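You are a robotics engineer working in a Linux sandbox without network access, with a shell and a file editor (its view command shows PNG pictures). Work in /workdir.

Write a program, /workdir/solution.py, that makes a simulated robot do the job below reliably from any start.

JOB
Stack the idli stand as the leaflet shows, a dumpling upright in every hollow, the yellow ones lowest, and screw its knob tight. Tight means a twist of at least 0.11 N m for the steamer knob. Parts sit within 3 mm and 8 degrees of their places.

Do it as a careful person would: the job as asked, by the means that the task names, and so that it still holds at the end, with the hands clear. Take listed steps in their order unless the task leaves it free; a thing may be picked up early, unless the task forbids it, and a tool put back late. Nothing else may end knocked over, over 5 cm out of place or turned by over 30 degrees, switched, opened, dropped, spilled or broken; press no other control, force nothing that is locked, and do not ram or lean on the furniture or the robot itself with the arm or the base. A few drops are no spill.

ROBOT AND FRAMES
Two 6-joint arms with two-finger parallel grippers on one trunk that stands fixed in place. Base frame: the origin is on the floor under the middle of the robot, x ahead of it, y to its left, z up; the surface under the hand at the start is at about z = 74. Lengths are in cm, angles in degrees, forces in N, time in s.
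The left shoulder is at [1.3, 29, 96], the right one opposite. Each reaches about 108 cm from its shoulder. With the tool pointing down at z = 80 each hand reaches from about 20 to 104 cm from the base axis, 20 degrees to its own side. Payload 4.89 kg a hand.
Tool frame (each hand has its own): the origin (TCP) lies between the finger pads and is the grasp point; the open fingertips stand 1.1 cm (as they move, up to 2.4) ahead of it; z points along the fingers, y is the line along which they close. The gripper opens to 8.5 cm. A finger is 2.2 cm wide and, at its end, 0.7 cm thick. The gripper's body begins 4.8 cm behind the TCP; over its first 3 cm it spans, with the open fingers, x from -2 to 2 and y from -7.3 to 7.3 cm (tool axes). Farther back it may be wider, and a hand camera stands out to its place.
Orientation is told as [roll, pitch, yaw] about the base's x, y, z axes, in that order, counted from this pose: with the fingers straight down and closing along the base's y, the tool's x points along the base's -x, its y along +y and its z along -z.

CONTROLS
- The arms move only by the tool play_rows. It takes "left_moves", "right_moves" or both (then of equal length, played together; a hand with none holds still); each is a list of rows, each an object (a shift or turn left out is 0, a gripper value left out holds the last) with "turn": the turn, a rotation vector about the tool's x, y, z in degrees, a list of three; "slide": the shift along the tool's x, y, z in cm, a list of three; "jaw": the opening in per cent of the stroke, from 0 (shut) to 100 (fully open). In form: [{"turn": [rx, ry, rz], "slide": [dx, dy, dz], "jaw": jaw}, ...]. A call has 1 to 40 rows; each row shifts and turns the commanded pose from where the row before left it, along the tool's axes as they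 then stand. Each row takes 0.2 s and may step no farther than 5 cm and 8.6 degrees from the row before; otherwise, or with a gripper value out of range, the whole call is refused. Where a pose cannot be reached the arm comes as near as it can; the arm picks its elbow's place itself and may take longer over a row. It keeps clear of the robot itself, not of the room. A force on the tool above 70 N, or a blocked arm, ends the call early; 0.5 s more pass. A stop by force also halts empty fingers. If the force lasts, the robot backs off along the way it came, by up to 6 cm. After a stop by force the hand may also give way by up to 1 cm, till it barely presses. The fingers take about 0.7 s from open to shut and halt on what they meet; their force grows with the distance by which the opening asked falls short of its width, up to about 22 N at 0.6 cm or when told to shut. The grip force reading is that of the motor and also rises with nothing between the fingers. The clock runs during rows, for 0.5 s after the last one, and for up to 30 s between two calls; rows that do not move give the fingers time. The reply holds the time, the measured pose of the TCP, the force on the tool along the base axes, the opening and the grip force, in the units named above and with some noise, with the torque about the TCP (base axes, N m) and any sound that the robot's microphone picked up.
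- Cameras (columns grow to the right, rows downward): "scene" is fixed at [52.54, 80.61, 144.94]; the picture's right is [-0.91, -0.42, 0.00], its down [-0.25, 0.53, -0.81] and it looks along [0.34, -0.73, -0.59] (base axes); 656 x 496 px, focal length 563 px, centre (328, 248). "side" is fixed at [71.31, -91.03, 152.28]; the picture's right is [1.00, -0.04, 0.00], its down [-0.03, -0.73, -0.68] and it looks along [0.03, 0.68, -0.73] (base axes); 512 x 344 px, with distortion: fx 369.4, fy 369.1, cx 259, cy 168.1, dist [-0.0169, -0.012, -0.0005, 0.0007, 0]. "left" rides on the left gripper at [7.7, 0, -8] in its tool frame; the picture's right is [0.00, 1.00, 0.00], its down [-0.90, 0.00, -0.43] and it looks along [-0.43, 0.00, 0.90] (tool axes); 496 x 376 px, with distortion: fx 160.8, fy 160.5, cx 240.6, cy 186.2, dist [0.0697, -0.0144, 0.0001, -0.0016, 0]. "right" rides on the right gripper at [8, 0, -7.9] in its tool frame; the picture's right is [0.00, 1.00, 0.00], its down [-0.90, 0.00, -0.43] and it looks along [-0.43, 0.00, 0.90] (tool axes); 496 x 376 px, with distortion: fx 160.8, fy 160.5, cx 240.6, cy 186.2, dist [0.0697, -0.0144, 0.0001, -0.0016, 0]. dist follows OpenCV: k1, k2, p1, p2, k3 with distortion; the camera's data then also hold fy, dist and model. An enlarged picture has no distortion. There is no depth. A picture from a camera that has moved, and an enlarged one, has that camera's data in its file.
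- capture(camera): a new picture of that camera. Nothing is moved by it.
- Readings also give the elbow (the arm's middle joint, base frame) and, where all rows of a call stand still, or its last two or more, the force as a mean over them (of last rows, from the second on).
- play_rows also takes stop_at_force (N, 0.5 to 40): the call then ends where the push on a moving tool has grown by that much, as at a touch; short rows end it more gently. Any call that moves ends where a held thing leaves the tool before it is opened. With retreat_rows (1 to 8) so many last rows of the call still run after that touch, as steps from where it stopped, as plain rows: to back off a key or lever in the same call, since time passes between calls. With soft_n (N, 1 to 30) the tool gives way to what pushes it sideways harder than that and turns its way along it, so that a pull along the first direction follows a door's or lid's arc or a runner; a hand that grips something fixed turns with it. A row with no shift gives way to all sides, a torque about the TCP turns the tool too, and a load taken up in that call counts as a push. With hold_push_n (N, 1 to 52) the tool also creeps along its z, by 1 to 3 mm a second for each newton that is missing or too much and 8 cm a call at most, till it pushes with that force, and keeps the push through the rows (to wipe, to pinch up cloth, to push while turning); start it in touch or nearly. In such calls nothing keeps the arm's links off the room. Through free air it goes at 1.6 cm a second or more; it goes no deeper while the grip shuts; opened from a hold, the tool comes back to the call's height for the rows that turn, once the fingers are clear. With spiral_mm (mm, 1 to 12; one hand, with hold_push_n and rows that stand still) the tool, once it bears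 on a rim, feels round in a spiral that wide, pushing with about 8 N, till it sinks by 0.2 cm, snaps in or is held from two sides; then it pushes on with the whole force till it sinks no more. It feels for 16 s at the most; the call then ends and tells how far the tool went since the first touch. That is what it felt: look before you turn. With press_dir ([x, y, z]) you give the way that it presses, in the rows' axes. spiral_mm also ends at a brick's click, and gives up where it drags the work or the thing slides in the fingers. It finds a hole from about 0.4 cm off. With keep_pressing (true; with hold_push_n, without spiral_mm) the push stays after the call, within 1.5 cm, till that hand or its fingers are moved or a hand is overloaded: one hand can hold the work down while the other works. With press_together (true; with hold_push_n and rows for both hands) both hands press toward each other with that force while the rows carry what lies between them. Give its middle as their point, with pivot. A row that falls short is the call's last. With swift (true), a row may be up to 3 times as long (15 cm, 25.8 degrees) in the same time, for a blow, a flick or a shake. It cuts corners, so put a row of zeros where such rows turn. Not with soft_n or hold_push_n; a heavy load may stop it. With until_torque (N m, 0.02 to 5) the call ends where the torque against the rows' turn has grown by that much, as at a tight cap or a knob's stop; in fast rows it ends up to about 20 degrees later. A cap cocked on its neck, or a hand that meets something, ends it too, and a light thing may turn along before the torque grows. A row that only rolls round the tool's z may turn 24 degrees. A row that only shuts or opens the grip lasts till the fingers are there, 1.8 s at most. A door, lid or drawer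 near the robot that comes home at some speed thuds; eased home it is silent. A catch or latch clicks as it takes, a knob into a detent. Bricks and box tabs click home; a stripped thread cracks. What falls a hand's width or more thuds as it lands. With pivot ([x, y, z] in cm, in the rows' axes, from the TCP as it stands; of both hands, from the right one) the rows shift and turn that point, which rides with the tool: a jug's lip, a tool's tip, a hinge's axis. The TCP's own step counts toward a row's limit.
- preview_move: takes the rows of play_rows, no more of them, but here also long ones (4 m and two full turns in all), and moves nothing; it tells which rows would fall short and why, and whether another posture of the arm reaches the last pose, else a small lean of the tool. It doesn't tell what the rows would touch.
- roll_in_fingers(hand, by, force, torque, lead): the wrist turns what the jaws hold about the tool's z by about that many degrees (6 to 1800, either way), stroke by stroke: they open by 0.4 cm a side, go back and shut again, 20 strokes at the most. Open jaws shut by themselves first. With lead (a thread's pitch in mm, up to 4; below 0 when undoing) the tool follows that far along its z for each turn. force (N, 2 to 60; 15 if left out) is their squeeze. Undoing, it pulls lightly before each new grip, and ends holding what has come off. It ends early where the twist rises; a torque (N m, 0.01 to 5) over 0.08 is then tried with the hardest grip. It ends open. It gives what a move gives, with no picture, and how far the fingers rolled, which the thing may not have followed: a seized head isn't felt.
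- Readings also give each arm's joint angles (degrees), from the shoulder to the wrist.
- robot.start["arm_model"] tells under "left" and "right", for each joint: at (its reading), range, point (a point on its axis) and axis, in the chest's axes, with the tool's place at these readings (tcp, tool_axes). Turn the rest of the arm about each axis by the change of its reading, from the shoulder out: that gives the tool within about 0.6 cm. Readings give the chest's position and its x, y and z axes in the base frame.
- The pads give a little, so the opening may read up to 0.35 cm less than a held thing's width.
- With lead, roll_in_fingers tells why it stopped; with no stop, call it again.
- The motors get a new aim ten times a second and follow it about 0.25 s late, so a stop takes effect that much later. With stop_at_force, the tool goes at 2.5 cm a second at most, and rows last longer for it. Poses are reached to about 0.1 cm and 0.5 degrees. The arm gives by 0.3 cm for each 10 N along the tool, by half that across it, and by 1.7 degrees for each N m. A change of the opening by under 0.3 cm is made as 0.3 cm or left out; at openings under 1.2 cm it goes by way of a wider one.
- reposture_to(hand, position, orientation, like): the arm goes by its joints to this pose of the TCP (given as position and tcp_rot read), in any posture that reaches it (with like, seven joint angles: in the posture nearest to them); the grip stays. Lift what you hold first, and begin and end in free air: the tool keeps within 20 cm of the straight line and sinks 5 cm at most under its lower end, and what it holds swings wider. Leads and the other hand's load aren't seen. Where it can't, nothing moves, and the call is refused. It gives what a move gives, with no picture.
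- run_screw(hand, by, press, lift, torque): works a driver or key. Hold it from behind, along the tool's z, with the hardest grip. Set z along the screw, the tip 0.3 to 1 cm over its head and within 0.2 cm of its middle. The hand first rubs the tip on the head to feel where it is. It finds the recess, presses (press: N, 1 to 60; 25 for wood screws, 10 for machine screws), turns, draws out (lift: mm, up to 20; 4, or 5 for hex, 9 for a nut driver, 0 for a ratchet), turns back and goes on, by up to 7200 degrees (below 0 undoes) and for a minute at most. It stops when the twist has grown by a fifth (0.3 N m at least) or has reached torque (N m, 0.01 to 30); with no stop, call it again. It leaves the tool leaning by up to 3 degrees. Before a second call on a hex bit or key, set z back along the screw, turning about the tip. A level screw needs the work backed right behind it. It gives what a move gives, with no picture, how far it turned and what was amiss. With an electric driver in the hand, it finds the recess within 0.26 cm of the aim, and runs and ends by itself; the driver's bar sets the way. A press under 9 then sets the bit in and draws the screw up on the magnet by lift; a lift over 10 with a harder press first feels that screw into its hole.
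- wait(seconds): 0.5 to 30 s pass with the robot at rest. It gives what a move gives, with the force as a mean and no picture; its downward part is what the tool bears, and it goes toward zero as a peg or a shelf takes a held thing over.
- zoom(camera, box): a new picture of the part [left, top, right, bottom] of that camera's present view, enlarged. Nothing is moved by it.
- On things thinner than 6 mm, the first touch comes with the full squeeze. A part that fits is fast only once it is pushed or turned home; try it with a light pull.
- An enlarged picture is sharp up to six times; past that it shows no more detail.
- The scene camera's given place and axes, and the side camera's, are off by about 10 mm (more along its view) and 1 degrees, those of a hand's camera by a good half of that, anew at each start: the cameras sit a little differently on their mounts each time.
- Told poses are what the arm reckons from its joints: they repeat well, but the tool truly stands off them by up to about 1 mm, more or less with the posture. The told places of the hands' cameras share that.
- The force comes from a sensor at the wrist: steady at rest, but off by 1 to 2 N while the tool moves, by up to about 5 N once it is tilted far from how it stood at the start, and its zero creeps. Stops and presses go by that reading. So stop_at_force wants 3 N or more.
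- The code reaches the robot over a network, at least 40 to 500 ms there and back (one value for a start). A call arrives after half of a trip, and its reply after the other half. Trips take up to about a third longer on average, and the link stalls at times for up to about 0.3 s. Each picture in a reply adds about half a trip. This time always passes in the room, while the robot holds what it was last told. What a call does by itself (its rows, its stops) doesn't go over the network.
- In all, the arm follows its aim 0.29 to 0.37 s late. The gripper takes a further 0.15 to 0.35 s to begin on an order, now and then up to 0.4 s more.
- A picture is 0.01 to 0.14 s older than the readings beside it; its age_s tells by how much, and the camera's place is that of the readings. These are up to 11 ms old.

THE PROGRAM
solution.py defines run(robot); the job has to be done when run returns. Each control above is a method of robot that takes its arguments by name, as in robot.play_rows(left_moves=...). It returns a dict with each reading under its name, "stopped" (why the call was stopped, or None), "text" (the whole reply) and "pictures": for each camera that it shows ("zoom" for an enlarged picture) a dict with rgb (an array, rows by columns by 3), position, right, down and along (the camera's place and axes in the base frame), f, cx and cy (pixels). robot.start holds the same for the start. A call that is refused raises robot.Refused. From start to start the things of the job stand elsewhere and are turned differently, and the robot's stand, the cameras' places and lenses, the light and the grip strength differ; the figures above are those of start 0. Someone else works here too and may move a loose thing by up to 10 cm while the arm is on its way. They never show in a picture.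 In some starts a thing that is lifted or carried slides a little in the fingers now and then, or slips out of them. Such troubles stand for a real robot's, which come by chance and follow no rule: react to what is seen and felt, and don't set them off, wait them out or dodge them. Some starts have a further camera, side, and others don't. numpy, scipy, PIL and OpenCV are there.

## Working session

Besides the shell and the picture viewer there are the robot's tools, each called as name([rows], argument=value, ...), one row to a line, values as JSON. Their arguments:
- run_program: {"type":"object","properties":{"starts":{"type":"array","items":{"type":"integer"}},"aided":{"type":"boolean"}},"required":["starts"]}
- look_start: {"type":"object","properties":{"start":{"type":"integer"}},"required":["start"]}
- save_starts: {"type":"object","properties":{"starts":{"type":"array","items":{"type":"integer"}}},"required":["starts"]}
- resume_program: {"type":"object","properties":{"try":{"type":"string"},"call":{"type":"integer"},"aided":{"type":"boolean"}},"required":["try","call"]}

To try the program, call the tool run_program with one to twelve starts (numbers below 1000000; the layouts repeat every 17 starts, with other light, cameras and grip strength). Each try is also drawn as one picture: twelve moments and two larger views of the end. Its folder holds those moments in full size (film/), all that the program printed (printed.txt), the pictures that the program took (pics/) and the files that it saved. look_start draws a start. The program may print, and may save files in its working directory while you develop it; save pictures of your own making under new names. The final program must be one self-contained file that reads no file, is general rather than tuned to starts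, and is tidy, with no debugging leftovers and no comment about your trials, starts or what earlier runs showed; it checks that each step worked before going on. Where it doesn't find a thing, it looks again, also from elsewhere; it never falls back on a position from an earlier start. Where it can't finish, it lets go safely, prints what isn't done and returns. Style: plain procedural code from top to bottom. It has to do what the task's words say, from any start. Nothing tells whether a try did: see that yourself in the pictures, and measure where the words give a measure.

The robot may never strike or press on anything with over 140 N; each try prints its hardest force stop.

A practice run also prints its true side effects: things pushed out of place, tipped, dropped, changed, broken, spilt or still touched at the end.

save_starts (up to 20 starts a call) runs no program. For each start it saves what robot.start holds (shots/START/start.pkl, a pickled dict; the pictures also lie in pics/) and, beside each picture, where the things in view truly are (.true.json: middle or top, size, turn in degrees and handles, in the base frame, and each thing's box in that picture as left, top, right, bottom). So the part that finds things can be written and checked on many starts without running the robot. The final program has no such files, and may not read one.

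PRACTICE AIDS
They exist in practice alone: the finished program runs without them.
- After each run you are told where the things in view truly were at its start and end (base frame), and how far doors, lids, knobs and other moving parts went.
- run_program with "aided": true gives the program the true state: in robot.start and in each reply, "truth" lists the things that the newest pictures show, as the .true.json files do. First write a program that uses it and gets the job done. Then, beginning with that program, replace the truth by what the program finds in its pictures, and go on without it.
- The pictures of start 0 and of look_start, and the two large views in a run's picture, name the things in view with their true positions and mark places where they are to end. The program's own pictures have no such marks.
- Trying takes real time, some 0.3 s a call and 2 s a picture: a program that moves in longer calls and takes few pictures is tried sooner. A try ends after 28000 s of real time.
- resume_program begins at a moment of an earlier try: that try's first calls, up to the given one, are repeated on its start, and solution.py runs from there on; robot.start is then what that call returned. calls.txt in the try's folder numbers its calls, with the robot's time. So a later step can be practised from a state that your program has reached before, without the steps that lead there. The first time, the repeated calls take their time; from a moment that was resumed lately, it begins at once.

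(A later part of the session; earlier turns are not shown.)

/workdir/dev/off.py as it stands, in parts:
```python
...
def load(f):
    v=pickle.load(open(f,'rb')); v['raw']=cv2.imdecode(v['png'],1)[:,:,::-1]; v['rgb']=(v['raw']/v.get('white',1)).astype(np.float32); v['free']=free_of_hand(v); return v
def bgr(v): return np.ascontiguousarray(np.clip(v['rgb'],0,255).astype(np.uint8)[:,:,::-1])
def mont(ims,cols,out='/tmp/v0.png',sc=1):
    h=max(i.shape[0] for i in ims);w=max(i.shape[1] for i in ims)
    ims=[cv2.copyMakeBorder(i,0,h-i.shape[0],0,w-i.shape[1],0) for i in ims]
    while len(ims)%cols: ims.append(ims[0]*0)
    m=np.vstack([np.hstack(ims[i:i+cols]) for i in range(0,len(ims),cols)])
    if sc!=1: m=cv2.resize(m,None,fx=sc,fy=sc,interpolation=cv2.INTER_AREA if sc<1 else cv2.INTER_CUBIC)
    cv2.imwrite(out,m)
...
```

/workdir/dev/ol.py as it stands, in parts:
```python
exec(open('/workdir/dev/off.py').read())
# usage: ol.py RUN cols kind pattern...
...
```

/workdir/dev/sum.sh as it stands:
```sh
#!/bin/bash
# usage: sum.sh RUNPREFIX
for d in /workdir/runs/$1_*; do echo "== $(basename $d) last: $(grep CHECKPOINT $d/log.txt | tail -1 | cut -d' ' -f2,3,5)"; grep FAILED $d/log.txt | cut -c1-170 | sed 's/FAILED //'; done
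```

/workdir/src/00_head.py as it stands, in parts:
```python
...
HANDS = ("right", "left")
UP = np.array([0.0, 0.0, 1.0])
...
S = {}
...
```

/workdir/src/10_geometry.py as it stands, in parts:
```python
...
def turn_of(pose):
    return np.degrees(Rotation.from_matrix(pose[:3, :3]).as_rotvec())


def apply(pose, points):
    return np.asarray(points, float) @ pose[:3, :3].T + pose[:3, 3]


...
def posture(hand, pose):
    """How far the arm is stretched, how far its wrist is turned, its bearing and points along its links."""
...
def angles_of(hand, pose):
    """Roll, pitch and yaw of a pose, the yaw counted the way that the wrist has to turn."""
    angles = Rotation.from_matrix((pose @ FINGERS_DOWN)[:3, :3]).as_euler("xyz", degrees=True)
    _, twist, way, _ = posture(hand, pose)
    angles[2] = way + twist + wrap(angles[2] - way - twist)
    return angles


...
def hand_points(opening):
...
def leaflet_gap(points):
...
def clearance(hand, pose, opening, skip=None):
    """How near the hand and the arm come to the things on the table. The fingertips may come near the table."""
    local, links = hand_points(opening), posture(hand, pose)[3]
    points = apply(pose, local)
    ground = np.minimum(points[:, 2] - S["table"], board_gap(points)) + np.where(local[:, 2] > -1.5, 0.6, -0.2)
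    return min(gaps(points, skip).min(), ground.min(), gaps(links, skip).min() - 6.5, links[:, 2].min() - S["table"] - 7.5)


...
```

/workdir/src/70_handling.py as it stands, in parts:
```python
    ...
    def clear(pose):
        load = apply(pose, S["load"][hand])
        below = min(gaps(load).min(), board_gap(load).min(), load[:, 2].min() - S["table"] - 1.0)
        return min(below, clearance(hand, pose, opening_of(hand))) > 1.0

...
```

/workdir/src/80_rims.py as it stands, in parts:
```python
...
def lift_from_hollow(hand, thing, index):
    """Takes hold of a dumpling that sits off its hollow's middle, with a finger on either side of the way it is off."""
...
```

run_program(starts=[35,36,37,38,44])

```text
start 35: the program ran to its end; ended at 2713 s after 1438 calls; force stops 4, the hardest at 88 N; side effects: none; picture: runs/038_start35/film.png
truly, at the start (base frame, cm): steamer foot middle [88.2, -2.8, 81.9], turned 175.0 degrees; short spacer middle [102.4, -15.0, 75.0], turned 132.0 degrees; steamer plate middle [72.0, 17.0, 75.2], turned -90.0 degrees; round dumpling middle [75.7, 3.7, 75.5], turned 145.0 degrees; round dumpling middle [75.6, -8.4, 75.5], turned 70.0 degrees; round dumpling middle [99.7, -8.0, 75.5], turned 38.0 degrees; round dumpling middle [73.9, -31.6, 76.5], turned 105.0 degrees; long spacer middle [64.9, -9.2, 76.2], turned -176.0 degrees; steamer plate middle [76.8, 41.2, 75.2], turned -95.0 degrees; pointed dumpling middle [81.9, -29.2, 76.8], turned 145.0 degrees; pointed dumpling middle [91.6, -28.4, 75.8], turned -108.0 degrees; pointed dumpling middle [69.9, -37.4, 76.8], turned -154.0 degrees; pointed dumpling middle [108.5, -37.5, 75.8], turned 1.0 degrees; long spacer middle [66.7, 4.3, 76.2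], turned -98.0 degrees; steamer plate middle [92.0, 24.0, 75.2], turned -50.0 degrees; pointed dumpling middle [81.9, -51.6, 75.8], turned -156.0 degrees
truly, at the end (base frame, cm): steamer foot middle [80.8, 5.4, 81.9], turned 174.0 degrees; short spacer middle [80.8, 5.4, 87.9], turned 144.0 degrees; steamer plate middle [80.8, 5.4, 77.2], turned -94.0 degrees; round dumpling middle [77.5, 9.2, 77.8], turned 144.0 degrees; round dumpling middle [84.8, 8.7, 77.8], turned 1.0 degrees; round dumpling middle [76.8, 2.0, 77.8], turned 48.0 degrees; round dumpling middle [84.2, 1.4, 77.8], turned -16.0 degrees; long spacer middle [80.8, 5.4, 84.4], turned 120.0 degrees; steamer plate middle [80.8, 5.4, 86.6], turned -93.0 degrees; pointed dumpling middle [84.3, 1.6, 82.8], turned 107.0 degrees; pointed dumpling middle [76.9, 2.0, 82.8], turned -98.0 degrees; pointed dumpling middle [84.8, 8.9, 82.8], turned -14.0 degrees; pointed dumpling middle [84.3, 1.5, 87.5], turned -22.0 degrees; long spacer middle [80.8, 5.4, 79.7], turned -63.0 degrees; steamer plate middle [80.8, 5.5, 81.9], turned -93.0 degrees; pointed dumpling middle [77.0, 2.0, 87.5], turned -87.0 degrees
dumpling 1 of plate 1: the right hand was stopped in row 40 (right hand): the force on the tool passed its limit at 80 N (the readings are from after the stop); the commanded pose is now the measured one
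dumpling 1 of plate 1: the right hand was stopped in row 8 (right hand): the force on the tool passed its limit at 88 N (the readings are from after the stop); the commanded pose is now the measured one
dumpling 1 of plate 1: the right hand was stopped in row 8 (right hand): the force on the tool passed its limit at 88 N (the readings are from after the stop); the commanded pose is now the measured one
dumpling 1 of plate 1: the right hand was stopped in row 8 (right hand): the force on the tool passed its limit at 87 N (the readings are from after the stop); the commanded pose is now the measured one
dumpling 1 of plate 1: the right hand does not hold its part
dumpling 1 of plate 1: the right hand does not hold its part
dumpling 1 of plate 1: the right hand does not hold its part
dumpling 1 of plate 1: the right hand does not hold its part
dumpling 1 of plate 2: the right hand does not hold its part
dumpling 2 of plate 2: the right hand does not hold its part
dumpling 2 of plate 3: the right hand does not hold its part
dumpling 2 of plate 3: the plate on the stand is not seen
knob: no knob knob could be picked up

start 36: the program ran to its end; ended at 1240 s after 688 calls; force stops 0; side effects: none; picture: runs/038_start36/film.png
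truly, at the start (base frame, cm): steamer foot middle [83.4, 7.8, 81.9], turned -96.0 degrees; short spacer middle [68.1, 6.9, 75.0], turned -33.0 degrees; steamer plate middle [72.0, 27.0, 75.2], turned -90.0 degrees; round dumpling middle [96.3, 4.5, 75.5], turned 10.0 degrees; round dumpling middle [90.2, -4.3, 75.5], turned 136.0 degrees; round dumpling middle [62.5, 5.1, 75.5], turned 94.0 degrees; round dumpling middle [59.4, -11.5, 75.6], turned 123.0 degrees; long spacer middle [63.4, 10.5, 76.2], turned 121.0 degrees; steamer plate middle [75.1, 47.9, 75.2], turned -78.0 degrees; pointed dumpling middle [68.7, -14.2, 76.8], turned 53.0 degrees; pointed dumpling middle [72.5, -25.9, 76.8], turned 76.0 degrees; pointed dumpling middle [91.3, -10.9, 75.8], turned 16.0 degrees; pointed dumpling middle [83.0, -31.0, 76.8], turned 73.0 degrees; long spacer middle [70.1, 2.5, 76.2], turned 93.0 degrees; steamer plate middle [105.8, 35.3, 75.2], turned -168.0 degrees; pointed dumpling middle [81.5, -42.9, 75.8], turned -131.0 degrees
truly, at the end (base frame, cm): steamer foot middle [83.4, 7.8, 81.9], turned -96.0 degrees; short spacer middle [68.1, 6.9, 75.0], turned -33.0 degrees; steamer plate middle [83.3, 7.9, 77.2], turned -90.0 degrees; round dumpling middle [87.0, 11.5, 77.8], turned 30.0 degrees; round dumpling middle [90.2, -4.3, 75.5], turned 136.0 degrees; round dumpling middle [79.6, 4.3, 77.8], turned 104.0 degrees; round dumpling middle [79.6, 11.6, 77.8], turned 47.0 degrees; long spacer middle [63.4, 10.5, 76.2], turned 121.0 degrees; steamer plate middle [75.1, 47.9, 75.2], turned -78.0 degrees; pointed dumpling middle [68.7, -14.2, 76.8], turned 53.0 degrees; pointed dumpling middle [72.5, -25.9, 76.8], turned 76.0 degrees; pointed dumpling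 middle [91.3, -10.9, 75.8], turned 16.0 degrees; pointed dumpling middle [83.0, -31.0, 76.8], turned 73.0 degrees; long spacer middle [70.1, 2.5, 76.2], turned 93.0 degrees; steamer plate middle [105.8, 35.3, 75.2], turned -168.0 degrees; pointed dumpling middle [81.5, -42.9, 75.8], turned -131.0 degrees
dumpling 2 of plate 1: a dumpling is not where it was seen
dumpling 3 of plate 1: a dumpling is not where it was seen
dumpling 4 of plate 1: a dumpling is not where it was seen
dumpling 4 of plate 1: a dumpling is not where it was seen
dumpling 4 of plate 1: a dumpling is not where it was seen
dumpling 4 of plate 1: a dumpling is not where it was seen
dumpling 4 of plate 1: a dumpling is not where it was seen
dumpling 4 of plate 1: a dumpling is not where it was seen
dumpling 4 of plate 1: a dumpling is not where it was seen
dumpling 4 of plate 1: a dumpling is not where it was seen
dumpling 4 of plate 1: a dumpling is not where it was seen
dumpling 4 of plate 1: a dumpling is not where it was seen
Not done: dumpling 4 of plate 1, spacer 2, plate 2, dumpling 1 of plate 2, dumpling 2 of plate 2, dumpling 3 of plate 2, dumpling 4 of plate 2, spacer 3, plate 3, dumpling 1 of plate 3, dumpling 2 of plate 3, dumpling 3 of plate 3, dumpling 4 of plate 3, spacer 4, knob, tightening

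start 37: the program ran to its end; ended at 2009 s after 884 calls; force stops 2, the hardest at 73 N; side effects: none; picture: runs/038_start37/film.png
truly, at the start (base frame, cm): steamer foot middle [91.9, -3.8, 81.9], turned 106.0 degrees; short spacer middle [85.4, -16.4, 75.0], turned 58.0 degrees; steamer plate middle [71.5, 6.8, 75.2], turned -91.0 degrees; round dumpling middle [94.6, -24.1, 75.5], turned 4.0 degrees; round dumpling middle [78.3, -10.8, 75.5], turned 134.0 degrees; round dumpling middle [72.7, -53.2, 75.5], turned 163.0 degrees; round dumpling middle [79.6, -47.8, 76.5], turned 9.0 degrees; long spacer middle [77.1, -19.7, 76.2], turned -168.0 degrees; steamer plate middle [75.8, 35.4, 75.2], turned -67.0 degrees; pointed dumpling middle [99.3, -41.3, 75.8], turned -155.0 degrees; pointed dumpling middle [74.8, -41.5, 76.8], turned 118.0 degrees; pointed dumpling middle [67.8, -33.9, 76.8], turned -59.0 degrees; pointed dumpling middle [82.5, -54.2, 75.8], turned 60.0 degrees; long spacer middle [65.3, -18.9, 76.2], turned -35.0 degrees; steamer plate middle [92.0, 19.0, 75.2], turned -50.0 degrees; pointed dumpling middle [66.0, -53.1, 75.8], turned -165.0 degrees
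truly, at the end (base frame, cm): steamer foot middle [85.2, -7.2, 81.9], turned 106.0 degrees; short spacer middle [85.2, -7.1, 87.9], turned 77.0 degrees; steamer plate middle [85.1, -7.2, 77.2], turned -92.0 degrees; round dumpling middle [81.5, -3.5, 77.8], turned 25.0 degrees; round dumpling middle [88.9, -3.6, 77.8], turned -65.0 degrees; round dumpling middle [81.2, -10.8, 77.8], turned -174.0 degrees; round dumpling middle [88.5, -11.0, 77.8], turned 158.0 degrees; long spacer middle [85.2, -7.1, 79.7], turned 167.0 degrees; steamer plate middle [85.1, -7.2, 86.6], turned -90.0 degrees; pointed dumpling middle [88.8, -3.6, 87.5], turned -153.0 degrees; pointed dumpling middle [89.0, -3.5, 82.8], turned 167.0 degrees; pointed dumpling middle [81.4, -10.7, 82.8], turned 10.0 degrees; pointed dumpling middle [81.5, -3.5, 87.5], turned 129.0 degrees; long spacer middle [85.2, -7.2, 84.4], turned 36.0 degrees; steamer plate middle [85.1, -7.1, 81.9], turned -92.0 degrees; pointed dumpling middle [88.8, -10.9, 87.5], turned 173.0 degrees
dumpling 2 of plate 1: the right hand was stopped in row 39 (right hand): the force on the tool passed its limit at 72 N (the readings are from after the stop); the commanded pose is now the measured one
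dumpling 2 of plate 1: the right hand was stopped in row 9 (right hand): the force on the tool passed its limit at 73 N (the readings are from after the stop); the commanded pose is now the measured one
dumpling 3 of plate 1: a thing is no longer where it was seen
dumpling 3 of plate 1: a dumpling is not where it was seen

start 38: the program ran to its end; ended at 1488 s after 749 calls; force stops 0; side effects: none; picture: runs/038_start38/film.png
truly, at the start (base frame, cm): steamer foot middle [75.6, -2.1, 81.9], turned 177.0 degrees; short spacer middle [79.5, -12.0, 75.0], turned 169.0 degrees; steamer plate middle [72.0, 17.0, 75.2], turned -90.0 degrees; round dumpling middle [74.3, -46.7, 76.5], turned 13.0 degrees; round dumpling middle [89.7, -4.0, 75.5], turned 48.0 degrees; round dumpling middle [88.3, -14.6, 75.5], turned -44.0 degrees; round dumpling middle [66.0, -53.8, 75.5], turned 42.0 degrees; long spacer middle [70.5, -13.4, 76.2], turned 134.0 degrees; steamer plate middle [81.2, 42.3, 75.2], turned -63.0 degrees; pointed dumpling middle [66.8, -29.9, 76.8], turned -91.0 degrees; pointed dumpling middle [100.2, -39.4, 75.8], turned -98.0 degrees; pointed dumpling middle [78.2, -20.9, 76.8], turned -45.0 degrees; pointed dumpling middle [98.6, -32.9, 75.8], turned 73.0 degrees; long spacer middle [61.9, -11.1, 76.2], turned -33.0 degrees; steamer plate middle [92.0, 24.0, 75.2], turned -50.0 degrees; pointed dumpling middle [68.8, -50.6, 75.6], turned -28.0 degrees
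truly, at the end (base frame, cm): steamer foot middle [75.6, -2.1, 81.9], turned 177.0 degrees; short spacer middle [75.6, -2.1, 76.2], turned -176.0 degrees; steamer plate middle [75.7, -2.2, 77.2], turned -90.0 degrees; round dumpling middle [71.9, 1.5, 77.8], turned 143.0 degrees; round dumpling middle [79.3, 1.6, 77.8], turned -140.0 degrees; round dumpling middle [72.0, -5.7, 77.8], turned -33.0 degrees; round dumpling middle [79.3, -5.7, 77.8], turned 93.0 degrees; long spacer middle [75.6, -2.1, 79.7], turned 143.0 degrees; steamer plate middle [75.6, -2.2, 86.6], turned -90.0 degrees; pointed dumpling middle [71.9, 1.6, 82.8], turned 79.0 degrees; pointed dumpling middle [72.0, 1.6, 87.5], turned -68.0 degrees; pointed dumpling middle [79.3, 1.5, 82.8], turned 126.0 degrees; pointed dumpling middle [79.4, 1.4, 87.5], turned 64.0 degrees; long spacer middle [75.6, -2.1, 84.4], turned -26.0 degrees; steamer plate middle [75.6, -2.2, 81.9], turned -90.0 degrees; pointed dumpling middle [79.4, -5.8, 87.5], turned 4.0 degrees

start 44: the program ran to its end; ended at 1624 s after 856 calls; force stops 0; side effects: none; picture: runs/038_start44/film.png
truly, at the start (base frame, cm): steamer foot middle [76.6, -7.0, 81.9], turned 100.0 degrees; short spacer middle [89.6, -6.3, 75.0], turned -145.0 degrees; steamer plate middle [72.0, 12.0, 75.2], turned -90.0 degrees; round dumpling middle [73.5, -48.8, 76.5], turned -137.0 degrees; round dumpling middle [91.9, -43.2, 75.5], turned 175.0 degrees; round dumpling middle [87.6, -35.8, 75.5], turned -86.0 degrees; round dumpling middle [62.2, -40.0, 76.5], turned 25.0 degrees; long spacer middle [64.8, -6.4, 76.2], turned 167.0 degrees; steamer plate middle [77.5, 37.2, 75.2], turned -46.0 degrees; pointed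 dumpling middle [87.0, -28.4, 75.8], turned -98.0 degrees; pointed dumpling middle [79.9, -55.5, 75.8], turned 90.0 degrees; pointed dumpling middle [101.0, -43.0, 75.8], turned 50.0 degrees; pointed dumpling middle [78.1, -18.2, 75.3], turned 9.0 degrees; long spacer middle [86.8, -45.5, 76.2], turned 140.0 degrees; steamer plate middle [92.5, 20.5, 75.2], turned -52.0 degrees; pointed dumpling middle [101.3, -13.3, 75.8], turned 165.0 degrees
truly, at the end (base frame, cm): steamer foot middle [76.6, -7.1, 81.9], turned 100.0 degrees; short spacer middle [76.7, -7.1, 76.2], turned -158.0 degrees; steamer plate middle [76.6, -7.0, 77.2], turned -90.0 degrees; round dumpling middle [80.2, -10.7, 77.8], turned 83.0 degrees; round dumpling middle [72.9, -3.3, 77.8], turned -155.0 degrees; round dumpling middle [80.3, -3.3, 77.8], turned -166.0 degrees; round dumpling middle [72.9, -10.7, 77.8], turned 74.0 degrees; long spacer middle [76.6, -7.1, 79.7], turned 156.0 degrees; steamer plate middle [76.6, -7.1, 86.6], turned -87.0 degrees; pointed dumpling middle [80.2, -3.4, 82.8], turned -127.0 degrees; pointed dumpling middle [72.6, -3.7, 87.5], turned 130.0 degrees; pointed dumpling middle [80.1, -3.3, 87.5], turned 50.0 degrees; pointed dumpling middle [80.3, -10.6, 87.5], turned 157.0 degrees; long spacer middle [76.6, -7.1, 84.4], turned 177.0 degrees; steamer plate middle [76.5, -7.1, 81.9], turned -90.0 degrees; pointed dumpling middle [72.8, -10.8, 82.8], turned 167.0 degrees
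dumpling 1 of plate 2: a thing is no longer where it was seen
dumpling 4 of plate 3: the right hand does not hold its part
```

```bash
cd /workdir; dev/sum.sh 038
```

```text
== 038_start35 last: c1435 t2706 tightening
82 c198 t383 dumpling 1 of plate 1 the right hand was stopped in row 40 (right hand): the force on the tool passed its limit at 80 N (the readings are from after t
89 c231 t440 dumpling 1 of plate 1 the right hand was stopped in row 8 (right hand): the force on the tool passed its limit at 88 N (the readings are from after th
94 c259 t488 dumpling 1 of plate 1 the right hand was stopped in row 8 (right hand): the force on the tool passed its limit at 88 N (the readings are from after th
99 c287 t535 dumpling 1 of plate 1 the right hand was stopped in row 8 (right hand): the force on the tool passed its limit at 87 N (the readings are from after th
111 c328 t595 dumpling 1 of plate 1 the right hand does not hold its part
123 c372 t664 dumpling 1 of plate 1 the right hand does not hold its part
135 c416 t733 dumpling 1 of plate 1 the right hand does not hold its part
147 c460 t803 dumpling 1 of plate 1 the right hand does not hold its part
237 c684 t1202 dumpling 1 of plate 2 the right hand does not hold its part
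265 c769 t1366 dumpling 2 of plate 2 the right hand does not hold its part
370 c1005 t1798 dumpling 2 of plate 3 the right hand does not hold its part
391 c1062 t1890 dumpling 2 of plate 3 the plate on the stand is not seen
502 c1357 t2415 knob no knob knob could be picked up
== 038_start36 last: c361 t678 d3p1
68 c185 t346 dumpling 2 of plate 1 a dumpling is not where it was seen
97 c278 t516 dumpling 3 of plate 1 a dumpling is not where it was seen
126 c370 t698 dumpling 4 of plate 1 a dumpling is not where it was seen
133 c405 t758 dumpling 4 of plate 1 a dumpling is not where it was seen
140 c440 t818 dumpling 4 of plate 1 a dumpling is not where it was seen
147 c475 t876 dumpling 4 of plate 1 a dumpling is not where it was seen
154 c510 t936 dumpling 4 of plate 1 a dumpling is not where it was seen
161 c545 t995 dumpling 4 of plate 1 a dumpling is not where it was seen
168 c580 t1055 dumpling 4 of plate 1 a dumpling is not where it was seen
175 c615 t1114 dumpling 4 of plate 1 a dumpling is not where it was seen
182 c650 t1174 dumpling 4 of plate 1 a dumpling is not where it was seen
189 c685 t1233 dumpling 4 of plate 1 a dumpling is not where it was seen
== 038_start37 last: c881 t2000 tightening
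96 c240 t539 dumpling 2 of plate 1 the right hand was stopped in row 39 (right hand): the force on the tool passed its limit at 72 N (the readings are from after t
101 c267 t592 dumpling 2 of plate 1 the right hand was stopped in row 9 (right hand): the force on the tool passed its limit at 73 N (the readings are from after t
111 c303 t669 dumpling 3 of plate 1 a thing is no longer where it was seen
118 c338 t742 dumpling 3 of plate 1 a dumpling is not where it was seen
== 038_start38 last: c746 t1481 tightening
== 038_start44 last: c853 t1618 tightening
133 c319 t568 dumpling 1 of plate 2 a thing is no longer where it was seen
294 c695 t1204 dumpling 4 of plate 3 the right hand does not hold its part
```

```bash
cd /workdir; sed -n '/^7[0-9] c/,/^100 c/p' runs/038_start35/log.txt | cut -c1-250 | head -50; echo; grep -E "^(9[0-9]|10[0-9]|11[0-9]) c" runs/038_start37/log.txt | cut -c1-250
```

```text
70 c173 t316 plate down [ 0.   -0.02 -0.01]
71 c178 t328 top plate 0.78 [-0.03  0.04 -0.04] 0.75 0.45
72 c178 t328 CHECKPOINT plate_1
76 c186 t344 fit round 0.017 1.35 [75.52 -8.41 75.15] -0.11 [(0.024, 167)]
77 c188 t353 sight round [ 0.08 -0.02  0.  ] 0.92
78 c194 t362 squeeze 0 3.48 0.9
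79 c196 t364 held dumpling [75.45 -8.64 80.21] [-0.01  0.01 -0.01] 0.58 1.00 True 3.48
80 c196 t364 carry [ 8  8  8  8  8  8  8  9  9  9  9  9  9  9  9  9  9  9  9  9  9  9  9  9  9  9  8  8  8  8  8  8  8  8  9  9 10 10 10 10 10 10 10 10 10  9  8  8 12 13 14 15 15 15 17 17 18 19 20 20 20 20 20 20 20 20
 20 20 19 19 18 18 17 17 10]
81 c198 t374 REPLY play_rows stopped in row 40 (right hand): the force on the tool passed its limit [] [(3.44, 0.1, [-0.8, 1.1, 3.5]), (2.0, 0.1, [-0.5, 0.1, -0.3])]
82 c198 t383 FAILED dumpling 1 of plate 1 the right hand was stopped in row 40 (right hand): the force on the tool passed its limit at 80 N (the readings are from after the stop); the commanded pose is now the measured one
83 c200 t385 carry [15 18 20 19  9  9  9  9  9  8  7  7  7  5]
84 c205 t395 put down 39.90 0.15 [66.   -2.   73.89]
85 c227 t433 stock [('fo', [83, 1]), ('pl', [92, 24]), ('pl', [77, 41]), ('po', [88, -14]), ('po', [91, -29]), ('ro', [100, -8]), ('po', [82, -29]), ('kn', [93, -46]), ('po', [82, -52]), ('sp', [102, -15]), ('sp', [66, -9]), ('po', [108, -37]), ('sp'
86 c229 t437 top plate 0.73 [ 0.14 -0.02 -0.04] 0.64 0.34
87 c230 t437 set [87.02  4.84 77.51] [0.3 0.1 0. ] 0.88 True
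88 c231 t437 REPLY play_rows stopped in row 8 (right hand): the force on the tool passed its limit  [] [(4.08, 1.0, [-0.3, 0.1, 1.8]), (8.52, 0.0, [0.3, -0.6, -0.1])]
89 c231 t440 FAILED dumpling 1 of plate 1 the right hand was stopped in row 8 (right hand): the force on the tool passed its limit at 88 N (the readings are from after the stop); the commanded pose is now the measured one
90 c255 t481 stock [('fo', [83, 1]), ('pl', [92, 24]), ('pl', [77, 41]), ('po', [88, -14]), ('po', [91, -28]), ('ro', [100, -8]), ('po', [82, -29]), ('kn', [92, -46]), ('po', [82, -52]), ('sp', [102, -15]), ('sp', [66, -9]), ('po', [108, -37]), ('sp'
91 c257 t485 top plate 0.73 [-0.03 -0.01 -0.06] 0.63 0.41
92 c258 t485 set [87.    4.84 77.51] [0.29 0.11 0.  ] 0.85 True
93 c259 t485 REPLY play_rows stopped in row 8 (right hand): the force on the tool passed its limit  [] [(4.04, 0.1, [0.3, 0.3, 1.0]), (8.52, 0.0, [-0.5, -0.4, -0.1])]
94 c259 t488 FAILED dumpling 1 of plate 1 the right hand was stopped in row 8 (right hand): the force on the tool passed its limit at 88 N (the readings are from after the stop); the commanded pose is now the measured one
95 c283 t528 stock [('fo', [83, 1]), ('pl', [92, 24]), ('pl', [77, 41]), ('po', [89, -14]), ('po', [92, -29]), ('ro', [100, -8]), ('po', [82, -29]), ('kn', [93, -46]), ('po', [82, -52]), ('sp', [102, -15]), ('sp', [66, -9]), ('po', [108, -37]), ('sp'
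96 c285 t532 top plate 0.73 [-0.02 -0.01 -0.03] 0.62 0.36
97 c286 t532 set [86.98  4.83 77.51] [0.29 0.11 0.  ] 0.85 True
98 c287 t532 REPLY play_rows stopped in row 8 (right hand): the force on the tool passed its limit  [] [(4.08, 0.7, [-0.9, 0.2, 2.2]), (8.52, 0.0, [0.5, -0.5, -0.7])]
99 c287 t535 FAILED dumpling 1 of plate 1 the right hand was stopped in row 8 (right hand): the force on the tool passed its limit at 87 N (the readings are from after the stop); the commanded pose is now the measured one
100 c311 t576 stock [('fo', [83, 1]), ('pl', [92, 24]), ('pl', [77, 41]), ('po', [89, -14]), ('po', [91, -29]), ('ro', [100, -8]), ('po', [82, -29]), ('kn', [92, -46]), ('po', [82, -52]), ('sp', [102, -15]), ('sp', [66, -9]), ('po', [108, -37]), ('sp

90 c226 t499 carry [ 9  9  9  9  9  9  9  9  9  9  9  9  9  9  9  9  9  9  9  9  9  9  9  9  9  9  9  9  9  9  9  9  9  9  9  9  9 10 10 10 10 10  9  9  9  9  9  9  9  9  9  9  9  9  9  9  9]
91 c229 t514 top plate 0.74 [ 0.06 -0.03 -0.  ] 88.97 0.10
92 c230 t514 held dumpling [ 89.14 -10.53  82.11] [ 0.15 -0.02  0.13] 0.63 1.00 True 3.53
93 c238 t529 top plate 0.77 [-0.06  0.   -0.03] 88.52 0.29
94 c239 t529 set [ 89.21 -10.6   77.56] [-0.2   0.06  0.  ] 0.83 True
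95 c240 t529 REPLY play_rows stopped in row 39 (right hand): the force on the tool passed its limit [] [(3.99, 0.0, [0.3, -0.1, 1.0]), (2.01, 0.1, [-0.4, 0.7, -0.5])]
96 c240 t539 FAILED dumpling 2 of plate 1 the right hand was stopped in row 39 (right hand): the force on the tool passed its limit at 72 N (the readings are from after the stop); the commanded pose is now the measured one
97 c264 t586 stock [('fo', [86, -7]), ('pl', [92, 19]), ('pl', [76, 36]), ('kn', [87, -28]), ('po', [99, -34]), ('po', [82, -54]), ('po', [99, -41]), ('po', [98, -52]), ('po', [75, -42]), ('po', [66, -53]), ('sp', [66, -19]), ('po', [68, -34]), ('po'
98 c265 t586 top plate 0.72 [-0.06  0.03 -0.04] 88.49 0.28
99 c266 t586 set [ 89.15 -10.57  77.56] [-0.2   0.07  0.  ] 0.86 True
100 c267 t586 REPLY play_rows stopped in row 9 (right hand): the force on the tool passed its limit  [] [(3.99, 0.0, [-0.5, 0.6, 1.3]), (8.51, 0.0, [0.2, 0.4, 0.1])]
101 c267 t592 FAILED dumpling 2 of plate 1 the right hand was stopped in row 9 (right hand): the force on the tool passed its limit at 73 N (the readings are from after the stop); the commanded pose is now the measured one
102 c291 t641 stock [('fo', [86, -7]), ('pl', [92, 19]), ('pl', [76, 36]), ('kn', [87, -29]), ('po', [99, -34]), ('po', [83, -54]), ('po', [99, -41]), ('po', [98, -52]), ('po', [75, -42]), ('po', [66, -53]), ('sp', [66, -19]), ('po', [68, -34]), ('po
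103 c292 t641 top plate 0.74 [ 0.    0.01 -0.05] 88.48 0.22
104 c293 t641 set [ 89.16 -10.57  77.56] [-0.19  0.07  0.  ] 0.86 True
105 c293 t641 CHECKPOINT d2p1
109 c301 t662 fit round 0.015 1.69 [ 72.54 -53.08  75.33] 0.02 [(0.023, 136)]
110 c303 t669 sight round [-0.89 -0.03  0.  ] 0.02
111 c303 t669 FAILED dumpling 3 of plate 1 a thing is no longer where it was seen
112 c327 t715 stock [('fo', [86, -7]), ('pl', [92, 19]), ('pl', [76, 36]), ('kn', [87, -28]), ('po', [99, -34]), ('po', [83, -54]), ('po', [99, -41]), ('po', [98, -52]), ('po', [75, -41]), ('po', [66, -53]), ('sp', [66, -19]), ('po', [68, -34]), ('po
113 c329 t720 top plate 0.82 [ 0.02  0.02 -0.05] 88.50 0.23
114 c330 t720 set [ 81.82 -10.36  77.58] [-0.37 -0.37  0.  ] 0.26 False
118 c338 t742 FAILED dumpling 3 of plate 1 a dumpling is not where it was seen
119 c362 t788 stock [('fo', [86, -7]), ('pl', [92, 19]), ('pl', [76, 36]), ('kn', [87, -28]), ('po', [99, -34]), ('po', [83, -54]), ('po', [99, -41]), ('po', [98, -52]), ('po', [75, -41]), ('po', [66, -53]), ('sp', [66, -19]), ('po', [68, -34]), ('po
```

View /workdir/runs/038_start35/film.png

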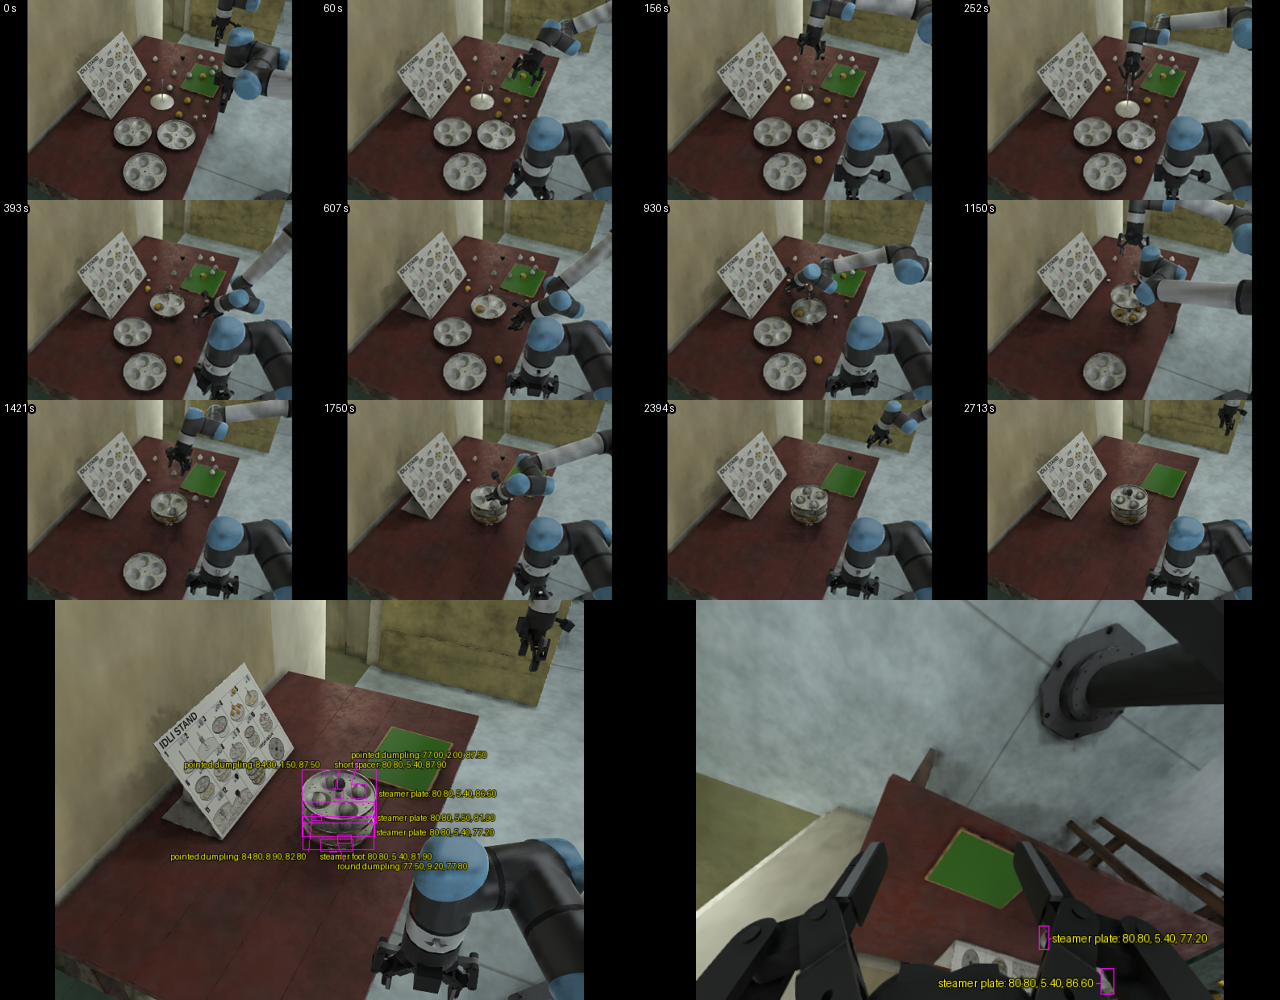

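```bash
cd /workdir; cat > /tmp/c1.py <<'EOF'
exec(open('/workdir/dev/off.py').read())
class Stop(Exception): pass
def replay(run,state,vn,index,row):
    st,_=pickle.load(open('/workdir/runs/%s/state_%s.pkl'%(run,state),'rb')); S.clear(); S.update(st)
    v=load(glob.glob('/workdir/runs/%s/v%03d*'%(run,vn))[0]); hand=v['hand']; mid,off=v['args'][:2]
    S['aim'][hand]=v['tool']; S['held']={}; S['load']={h:np.zeros((0,3)) for h in HANDS}
    S['foot']['at']=load(glob.glob('/workdir/runs/%s/v%03d*'%(run,vn-1))[0])['args'][1]+S['foot']['at']*[1,1,0]
    print(run,'leaflet',np.round(S['leaflet'],1),'foot',S['foot']['at'],'tool',v['tool'][:3,3],angles_of(hand,v['tool']))
    thing={'kind':'round','shape':'round','axis':UP,'at':mid+off}
    global follow,park
    park=lambda h:None
    def follow(hand,poses,step=4.5,opening=None,**o):
        last=S['aim'][hand]; n=0
        for p in poses:
            ch=np.linalg.inv(last)@p; n+=int(max(np.linalg.norm(ch[:3,3])/step,np.linalg.norm(turn_of(ch))/8.3))+1; last=p
            if abs(n-row)<5 or p is poses[-1]:
                pts=apply(p,hand_points(4.0)); L=posture(hand,p)
                print(n,p[:3,3],angles_of(hand,p),'stretch %.1f twist %.0f'%L[:2],'clear %.1f'%clearance(hand,p,4.0),'leaf tool %.1f links %.1f'%(leaflet_gap(pts).min(),leaflet_gap(L[3]).min()),'max x',pts[:,0].max().round(1),L[3][L[3][:,0].argmax()])
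        raise Stop
    try: lift_from_hollow(hand,thing,index)
    except Stop: pass
replay('038_start35','plate_1',87,0,8)
replay('038_start37','d1p1',94,2,39)
replay('038_start37','d1p1',99,2,9)
EOF
python3 /tmp/c1.py; grep -E "^(198|231|259) " runs/038_start35/drift.txt;  grep -E "^(240|267) " runs/038_start37/drift.txt
```

```text
038_start35 leaflet [106.5 -22.2  21.5] foot [83.38  1.12 -0.04] tool [81.88  6.49 97.84] [ -0.06  20.35 159.77]
4 [86.71  5.05 93.42] [  0.  40. 170.] stretch 73.5 twist 149 clear 3.4 leaf tool 21.7 links 38.7 max x 89.4 [ 75.94   6.95 106.44]
5 [86.71  5.05 89.94] [  0.  40. 170.] stretch 73.0 twist 149 clear 0.5 leaf tool 20.8 links 37.8 max x 89.4 [ 75.94   6.95 102.96]
6 [86.71  5.05 86.46] [  0.  40. 170.] stretch 72.8 twist 149 clear 0.2 leaf tool 20.0 links 37.0 max x 89.4 [75.94  6.95 99.48]
7 [86.71  5.05 82.98] [  0.  40. 170.] stretch 72.7 twist 149 clear 0.1 leaf tool 19.1 links 36.1 max x 89.4 [75.94  6.95 96.  ]
038_start37 leaflet [106.2 -29.   12.8] foot [85.57 -6.79 -0.03] tool [ 88.77 -15.05  97.41] [  0.31  19.93 -90.49]
35 [ 88.42 -10.33  93.45] [  0.  40. 160.] stretch 68.5 twist 149 clear 4.0 leaf tool 19.4 links 36.2 max x 91.5 [ 78.16  -6.59 106.48]
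36 [ 88.42 -10.33  89.98] [  0.  40. 160.] stretch 68.1 twist 149 clear 1.2 leaf tool 18.5 links 35.4 max x 91.5 [ 78.16  -6.59 103.  ]
37 [ 88.42 -10.33  86.5 ] [  0.  40. 160.] stretch 67.8 twist 149 clear 0.0 leaf tool 17.7 links 34.5 max x 91.5 [78.16 -6.59 99.52]
38 [ 88.42 -10.33  83.03] [  0.  40. 160.] stretch 67.7 twist 149 clear 0.0 leaf tool 16.8 links 33.6 max x 91.5 [78.16 -6.59 96.05]
038_start37 leaflet [106.2 -29.   12.8] foot [85.57 -6.76 -0.04] tool [ 86.79  -8.69 109.58] [  0.04  19.99 140.29]
5 [ 88.37 -10.28  93.45] [  0.  40. 160.] stretch 68.5 twist 149 clear 4.0 leaf tool 19.4 links 36.3 max x 91.4 [ 78.1   -6.55 106.48]
6 [ 88.37 -10.28  89.98] [  0.  40. 160.] stretch 68.1 twist 149 clear 1.2 leaf tool 18.6 links 35.4 max x 91.4 [ 78.1   -6.55 103.  ]
7 [ 88.37 -10.28  86.51] [  0.  40. 160.] stretch 67.8 twist 149 clear 0.0 leaf tool 17.7 links 34.6 max x 91.4 [78.1  -6.55 99.53]
8 [ 88.37 -10.28  83.03] [  0.  40. 160.] stretch 67.7 twist 149 clear 0.0 leaf tool 16.8 links 33.7 max x 91.4 [78.1  -6.55 96.06]
198 right 4.98 5.08 [ 3.31 -0.1  -3.72] follow move carry
231 right 5.25 3.78 [ 3.62 -0.01 -3.8 ] follow move travel
259 right 5.26 3.44 [ 3.63  0.01 -3.8 ] follow move travel
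240 right 4.05 5.19 [ 3.03  0.01 -2.68] follow move travel
267 right 4.16 5.05 [ 3.09 -0.13 -2.78] follow move travel
```

```bash
cd /workdir; grep -E "^(10[1-9]|1[1-5][0-9]|16[0-5]) c" runs/038_start35/log.txt | grep -vE "stock|top plate|carry" | cut -c1-130; echo; grep -E "^(23[0-9]|26[0-6]|36[5-9]|37[0-9]|38[0-9]|39[0-6]) c" runs/038_start35/log.txt | grep -vE "stock|carry" | cut -c1-130; echo; grep -E "^(4[5-9][0-9]|50[0-9]|51[0-9]) c" runs/038_start35/log.txt | grep -E "put down|FAILED|rests" | cut -c1-110
```

```text
102 c314 t580 set [86.99  4.81 77.52] [0.3  0.14 0.  ] 0.86 True
104 c317 t583 stand [-0.77  0.55  0.  ] 0.41
106 c319 t583 set [86.17  5.38 77.44] [0.24 0.04 0.  ] 0.80 True
107 c321 t586 REPLY play_rows stopped in row 3 (right hand): the force on the tool changed by as muc [] [(4.0, 0.1, [-1.3, -0.1, -
108 c325 t593 squeeze 0 3.44 0.2
110 c328 t595 held dumpling [86.4   5.42 81.98] [ 0.23 -0.24  0.22] 0.54 0.77 False 3.44
111 c328 t595 FAILED dumpling 1 of plate 1 the right hand does not hold its part
113 c335 t607 put down 40.20 0.08 [66.   14.   73.89]
116 c360 t651 set [85.9   6.13 77.51] [0.25 0.04 0.  ] 0.86 True
118 c363 t654 set [85.57  6.52 77.53] [ 0.27 -0.02  0.  ] 0.78 True
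119 c365 t656 REPLY play_rows stopped in row 4 (right hand): the force on the tool changed by as muc [] [(4.08, 0.1, [-1.1, -0.5, 
120 c369 t663 squeeze 1 3.52 0.7
122 c372 t664 held dumpling [85.82  6.58 82.13] [ 0.26 -0.08  0.24] 0.54 0.80 False 3.48
123 c372 t664 FAILED dumpling 1 of plate 1 the right hand does not hold its part
125 c379 t677 put down 40.00 0.08 [66.   14.   73.89]
128 c404 t721 set [85.36  7.19 77.51] [0.27 0.02 0.  ] 0.86 True
130 c407 t724 set [85.06  7.55 77.55] [ 0.3  -0.07  0.  ] 0.78 True
131 c409 t726 REPLY play_rows stopped in row 3 (right hand): the force on the tool changed by as muc [] [(4.04, 0.2, [-1.1, 0.1, -
132 c413 t732 squeeze 2 3.48 0.1
134 c416 t733 held dumpling [85.35  7.48 82.06] [ 0.28 -0.11  0.26] 0.56 0.80 False 3.48
135 c416 t733 FAILED dumpling 1 of plate 1 the right hand does not hold its part
137 c423 t746 put down 39.90 0.08 [66.   14.   73.89]
140 c448 t790 set [84.92  8.07 77.52] [ 0.31 -0.03  0.  ] 0.85 True
142 c451 t793 set [84.76  8.28 77.53] [ 0.31 -0.07  0.  ] 0.81 True
143 c453 t795 REPLY play_rows stopped in row 5 (right hand): the force on the tool changed by as muc [] [(4.04, 0.3, [-1.0, -1.1, 
144 c457 t802 squeeze 3 3.48 0.6
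146 c460 t803 held dumpling [85.03  8.29 82.08] [0.34 0.05 0.33] 0.50 0.76 False 3.44
147 c460 t803 FAILED dumpling 1 of plate 1 the right hand does not hold its part
149 c467 t816 put down 40.10 0.08 [66.   16.   73.89]
152 c493 t865 set [84.6   8.83 77.53] [ 0.25 -0.22  0.  ] 0.86 True
154 c496 t868 set [84.68  8.88 77.54] [ 0.25 -0.26  0.  ] 0.86 True
155 c501 t877 squeeze 4 3.28 2.3
157 c504 t879 held dumpling [84.88  8.59 81.95] [0.04 0.03 0.03] 0.58 1.00 True 3.28
159 c512 t889 set [84.68  8.81 77.54] [0.05 0.03 0.  ] 0.87 True
160 c512 t889 CHECKPOINT d1p1
164 c521 t912 fit round 0.015 2.16 [99.7  -8.08 75.21] -0.07 [(0.023, 161)]
165 c523 t921 sight round [ 0.01 -0.05  0.  ] 0.89

233 c674 t1185 fit pointed 0.026 0.33 [ 88.5  -14.4   75.05] -0.15 [(0.031, 35)]
234 c676 t1192 sight pointed [ 0.03 -0.04  0.  ] 0.74
235 c682 t1200 squeeze 0 3.48 0.6
236 c684 t1202 held dumpling [ 88.51 -14.45  80.2 ] [0.02 0.07 0.02] 0.46 0.95 False 3.44
237 c684 t1202 FAILED dumpling 1 of plate 2 the right hand does not hold its part
239 c691 t1212 put down 39.90 0.15 [ 92.   -18.    73.89]
261 c759 t1350 fit pointed 0.026 0.29 [ 81.95 -29.31  76.22] 1.02 [(0.031, 35)]
262 c761 t1356 sight pointed [ 0.01 -0.    0.  ] 0.74
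263 c767 t1364 squeeze 0 3.48 0.8
264 c769 t1366 held dumpling [ 81.83 -29.3   81.17] [ 0.02 -0.04  0.01] 0.40 0.96 False 3.48
265 c769 t1366 FAILED dumpling 2 of plate 2 the right hand does not hold its part
366 c995 t1780 fit pointed 0.027 0.03 [108.5  -37.59  75.14] -0.06 [(0.031, 137)]
367 c997 t1788 sight pointed [-0.01 -0.04  0.  ] 0.70
368 c1003 t1796 squeeze 0 3.48 0.9
369 c1005 t1798 held dumpling [108.42 -37.64  80.18] [0.01 0.04 0.01] 0.45 0.96 False 3.48
370 c1005 t1798 FAILED dumpling 2 of plate 3 the right hand does not hold its part
372 c1012 t1809 put down 39.80 0.15 [ 92.   -36.    73.89]
374 c1036 t1851 top plate 0.87 [ 0.05 -0.13 -0.03] 87.29 0.19
375 c1037 t1851 star -0.04 [-0.11 -0.27  2.2 ]
376 c1037 t1851 set [84.32  1.51 86.9 ] [-0.39 -0.32  0.  ] 0.21 False
380 c1045 t1866 fit pointed 0.026 0.19 [ 91.96 -36.04  75.14] -0.05 [(0.031, 35)]
381 c1047 t1872 sight pointed [-0.01 -0.02  0.  ] 0.74
382 c1053 t1881 squeeze 1 3.48 0.6
383 c1055 t1883 held dumpling [ 91.91 -36.06  80.16] [0.01 0.01 0.01] 0.48 1.00 True 3.48
385 c1057 t1890 top plate 0.33 [ 0.02 -0.01  0.03] 87.17 0.04
386 c1058 t1890 stand [ 0.06 -0.07  0.  ] 0.35
387 c1059 t1890 stand [ 0.1  -0.09  0.  ] 0.34
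388 c1060 t1890 top plate 0.33 [ 0.   -0.01  0.06] 87.23 0.36
389 c1061 t1890 stand [ 0.06 -0.07  0.  ] 0.35
390 c1062 t1890 stand [ 0.11 -0.09  0.  ] 0.34
391 c1062 t1890 FAILED dumpling 2 of plate 3 the plate on the stand is not seen
393 c1069 t1904 put down 40.20 0.08 [66.   -8.   73.89]
395 c1093 t1947 top plate 0.87 [-0.    0.04 -0.02] 87.29 0.26
396 c1094 t1947 star -0.04 [-0.12 -0.27  2.2 ]

454 c1219 t2167 rests [ 92.49 -46.3   75.59] [(0.82, 'knob', 0, 1.7), (0.63, 'knob', 180, 1.7), (0.61, 'knob',
459 c1231 t2190 put down 24.90 0.09 [ 76.   -54.    73.89]
460 c1237 t2200 rests [ 76.06 -54.11  75.59] [(0.75, 'knob', 0, 1.7), (0.59, 'knob', 180, 1.7), (0.54, 'knob',
465 c1249 t2221 put down 25.10 0.36 [ 76.   -54.    73.89]
466 c1255 t2233 rests [ 75.99 -54.03  75.59] [(0.75, 'knob', 0, 1.7), (0.59, 'knob', 180, 1.7), (0.53, 'knob',
471 c1267 t2253 put down 24.80 0.18 [ 76.   -54.    73.89]
472 c1273 t2265 rests [ 75.97 -54.1   75.59] [(0.77, 'knob', 0, 1.7), (0.6, 'knob', 180, 1.7), (0.56, 'knob', 
477 c1285 t2286 put down 24.90 0.18 [ 76.   -54.    73.89]
478 c1291 t2297 rests [ 76.04 -54.16  75.59] [(0.74, 'knob', 0, 1.7), (0.57, 'knob', 180, 1.7), (0.54, 'knob',
483 c1303 t2318 put down 25.30 0.09 [ 76.   -54.    73.89]
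484 c1309 t2330 rests [ 75.76 -53.99  75.59] [(0.75, 'knob', 0, 1.7), (0.58, 'knob', 180, 1.7), (0.53, 'knob',
489 c1321 t2350 put down 25.10 0.09 [ 76.   -54.    73.89]
490 c1327 t2362 rests [ 75.97 -54.03  75.59] [(0.75, 'knob', 0, 1.7), (0.58, 'knob', 180, 1.7), (0.53, 'knob',
495 c1339 t2383 put down 25.10 0.09 [ 76.   -54.    73.89]
496 c1345 t2394 rests [ 75.88 -54.16  75.59] [(0.72, 'knob', 0, 1.7), (0.56, 'knob', 180, 1.7), (0.52, 'knob',
501 c1357 t2415 put down 25.00 0.45 [ 76.   -54.    73.89]
502 c1357 t2415 FAILED knob no knob knob could be picked up
506 c1391 t2472 rests [ 76.03 -53.96  75.59] [(0.74, 'knob', 0, 1.7), (0.57, 'knob', 180, 1.7), (0.53, 'knob',
```

```bash
cd /workdir; grep -E "^(6[4-8]|12[2-6]) c" runs/038_start36/log.txt | cut -c1-150; grep -E "^(12[6-9]|13[0-3]) c" runs/038_start44/log.txt | cut -c1-150;  grep -E "^(29[0-4]) c" runs/038_start44/log.txt | cut -c1-150; python3 - <<'EOF'
exec(open('/workdir/dev/off.py').read())
ims=[]
for f in ['36/v065','36/v066','36/v067','35/v385','37/v110','37/v115','37/v116','37/v117','44/v128','44/v129','44/v130','44/v132']:
    g=glob.glob('/workdir/runs/038_start'+f+'*.pkl')
    if not g: print('no',f); continue
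    v=load(g[0]); im=cv2.resize(bgr(v),None,fx=.6,fy=.6); cv2.putText(im,f,(2,12),0,0.42,(0,255,0)); ims.append(im)
mont(ims,4)
EOF
```

```text
64 c176 t326 CHECKPOINT d1p1
68 c185 t346 FAILED dumpling 2 of plate 1 a dumpling is not where it was seen
122 c361 t678 CHECKPOINT d3p1
126 c370 t698 FAILED dumpling 4 of plate 1 a dumpling is not where it was seen
126 c309 t545 top plate 0.84 [-0.11 -0.07 -0.02] 0.10 0.25
127 c309 t545 CHECKPOINT plate_2
131 c317 t559 fit pointed 0.025 128.60 [ 78.04 -18.56  75.57] 0.00 [(0.03, 106)]
132 c319 t568 sight pointed [ 0.19 -0.48  0.  ] 0.18
133 c319 t568 FAILED dumpling 1 of plate 2 a thing is no longer where it was seen
290 c685 t1185 fit pointed 0.022 57.91 [ 75.01 -57.48  75.5 ] -0.20 [(0.035, 34)]
291 c687 t1193 sight pointed [-0.    0.11 -0.08] 0.52
292 c693 t1202 squeeze 0 3.52 0.1
293 c695 t1204 held dumpling [ 74.92 -57.38  80.63] [ 0.04 -0.15  0.04] 0.31 0.96 False 3.52
294 c695 t1204 FAILED dumpling 4 of plate 3 the right hand does not hold its part
```

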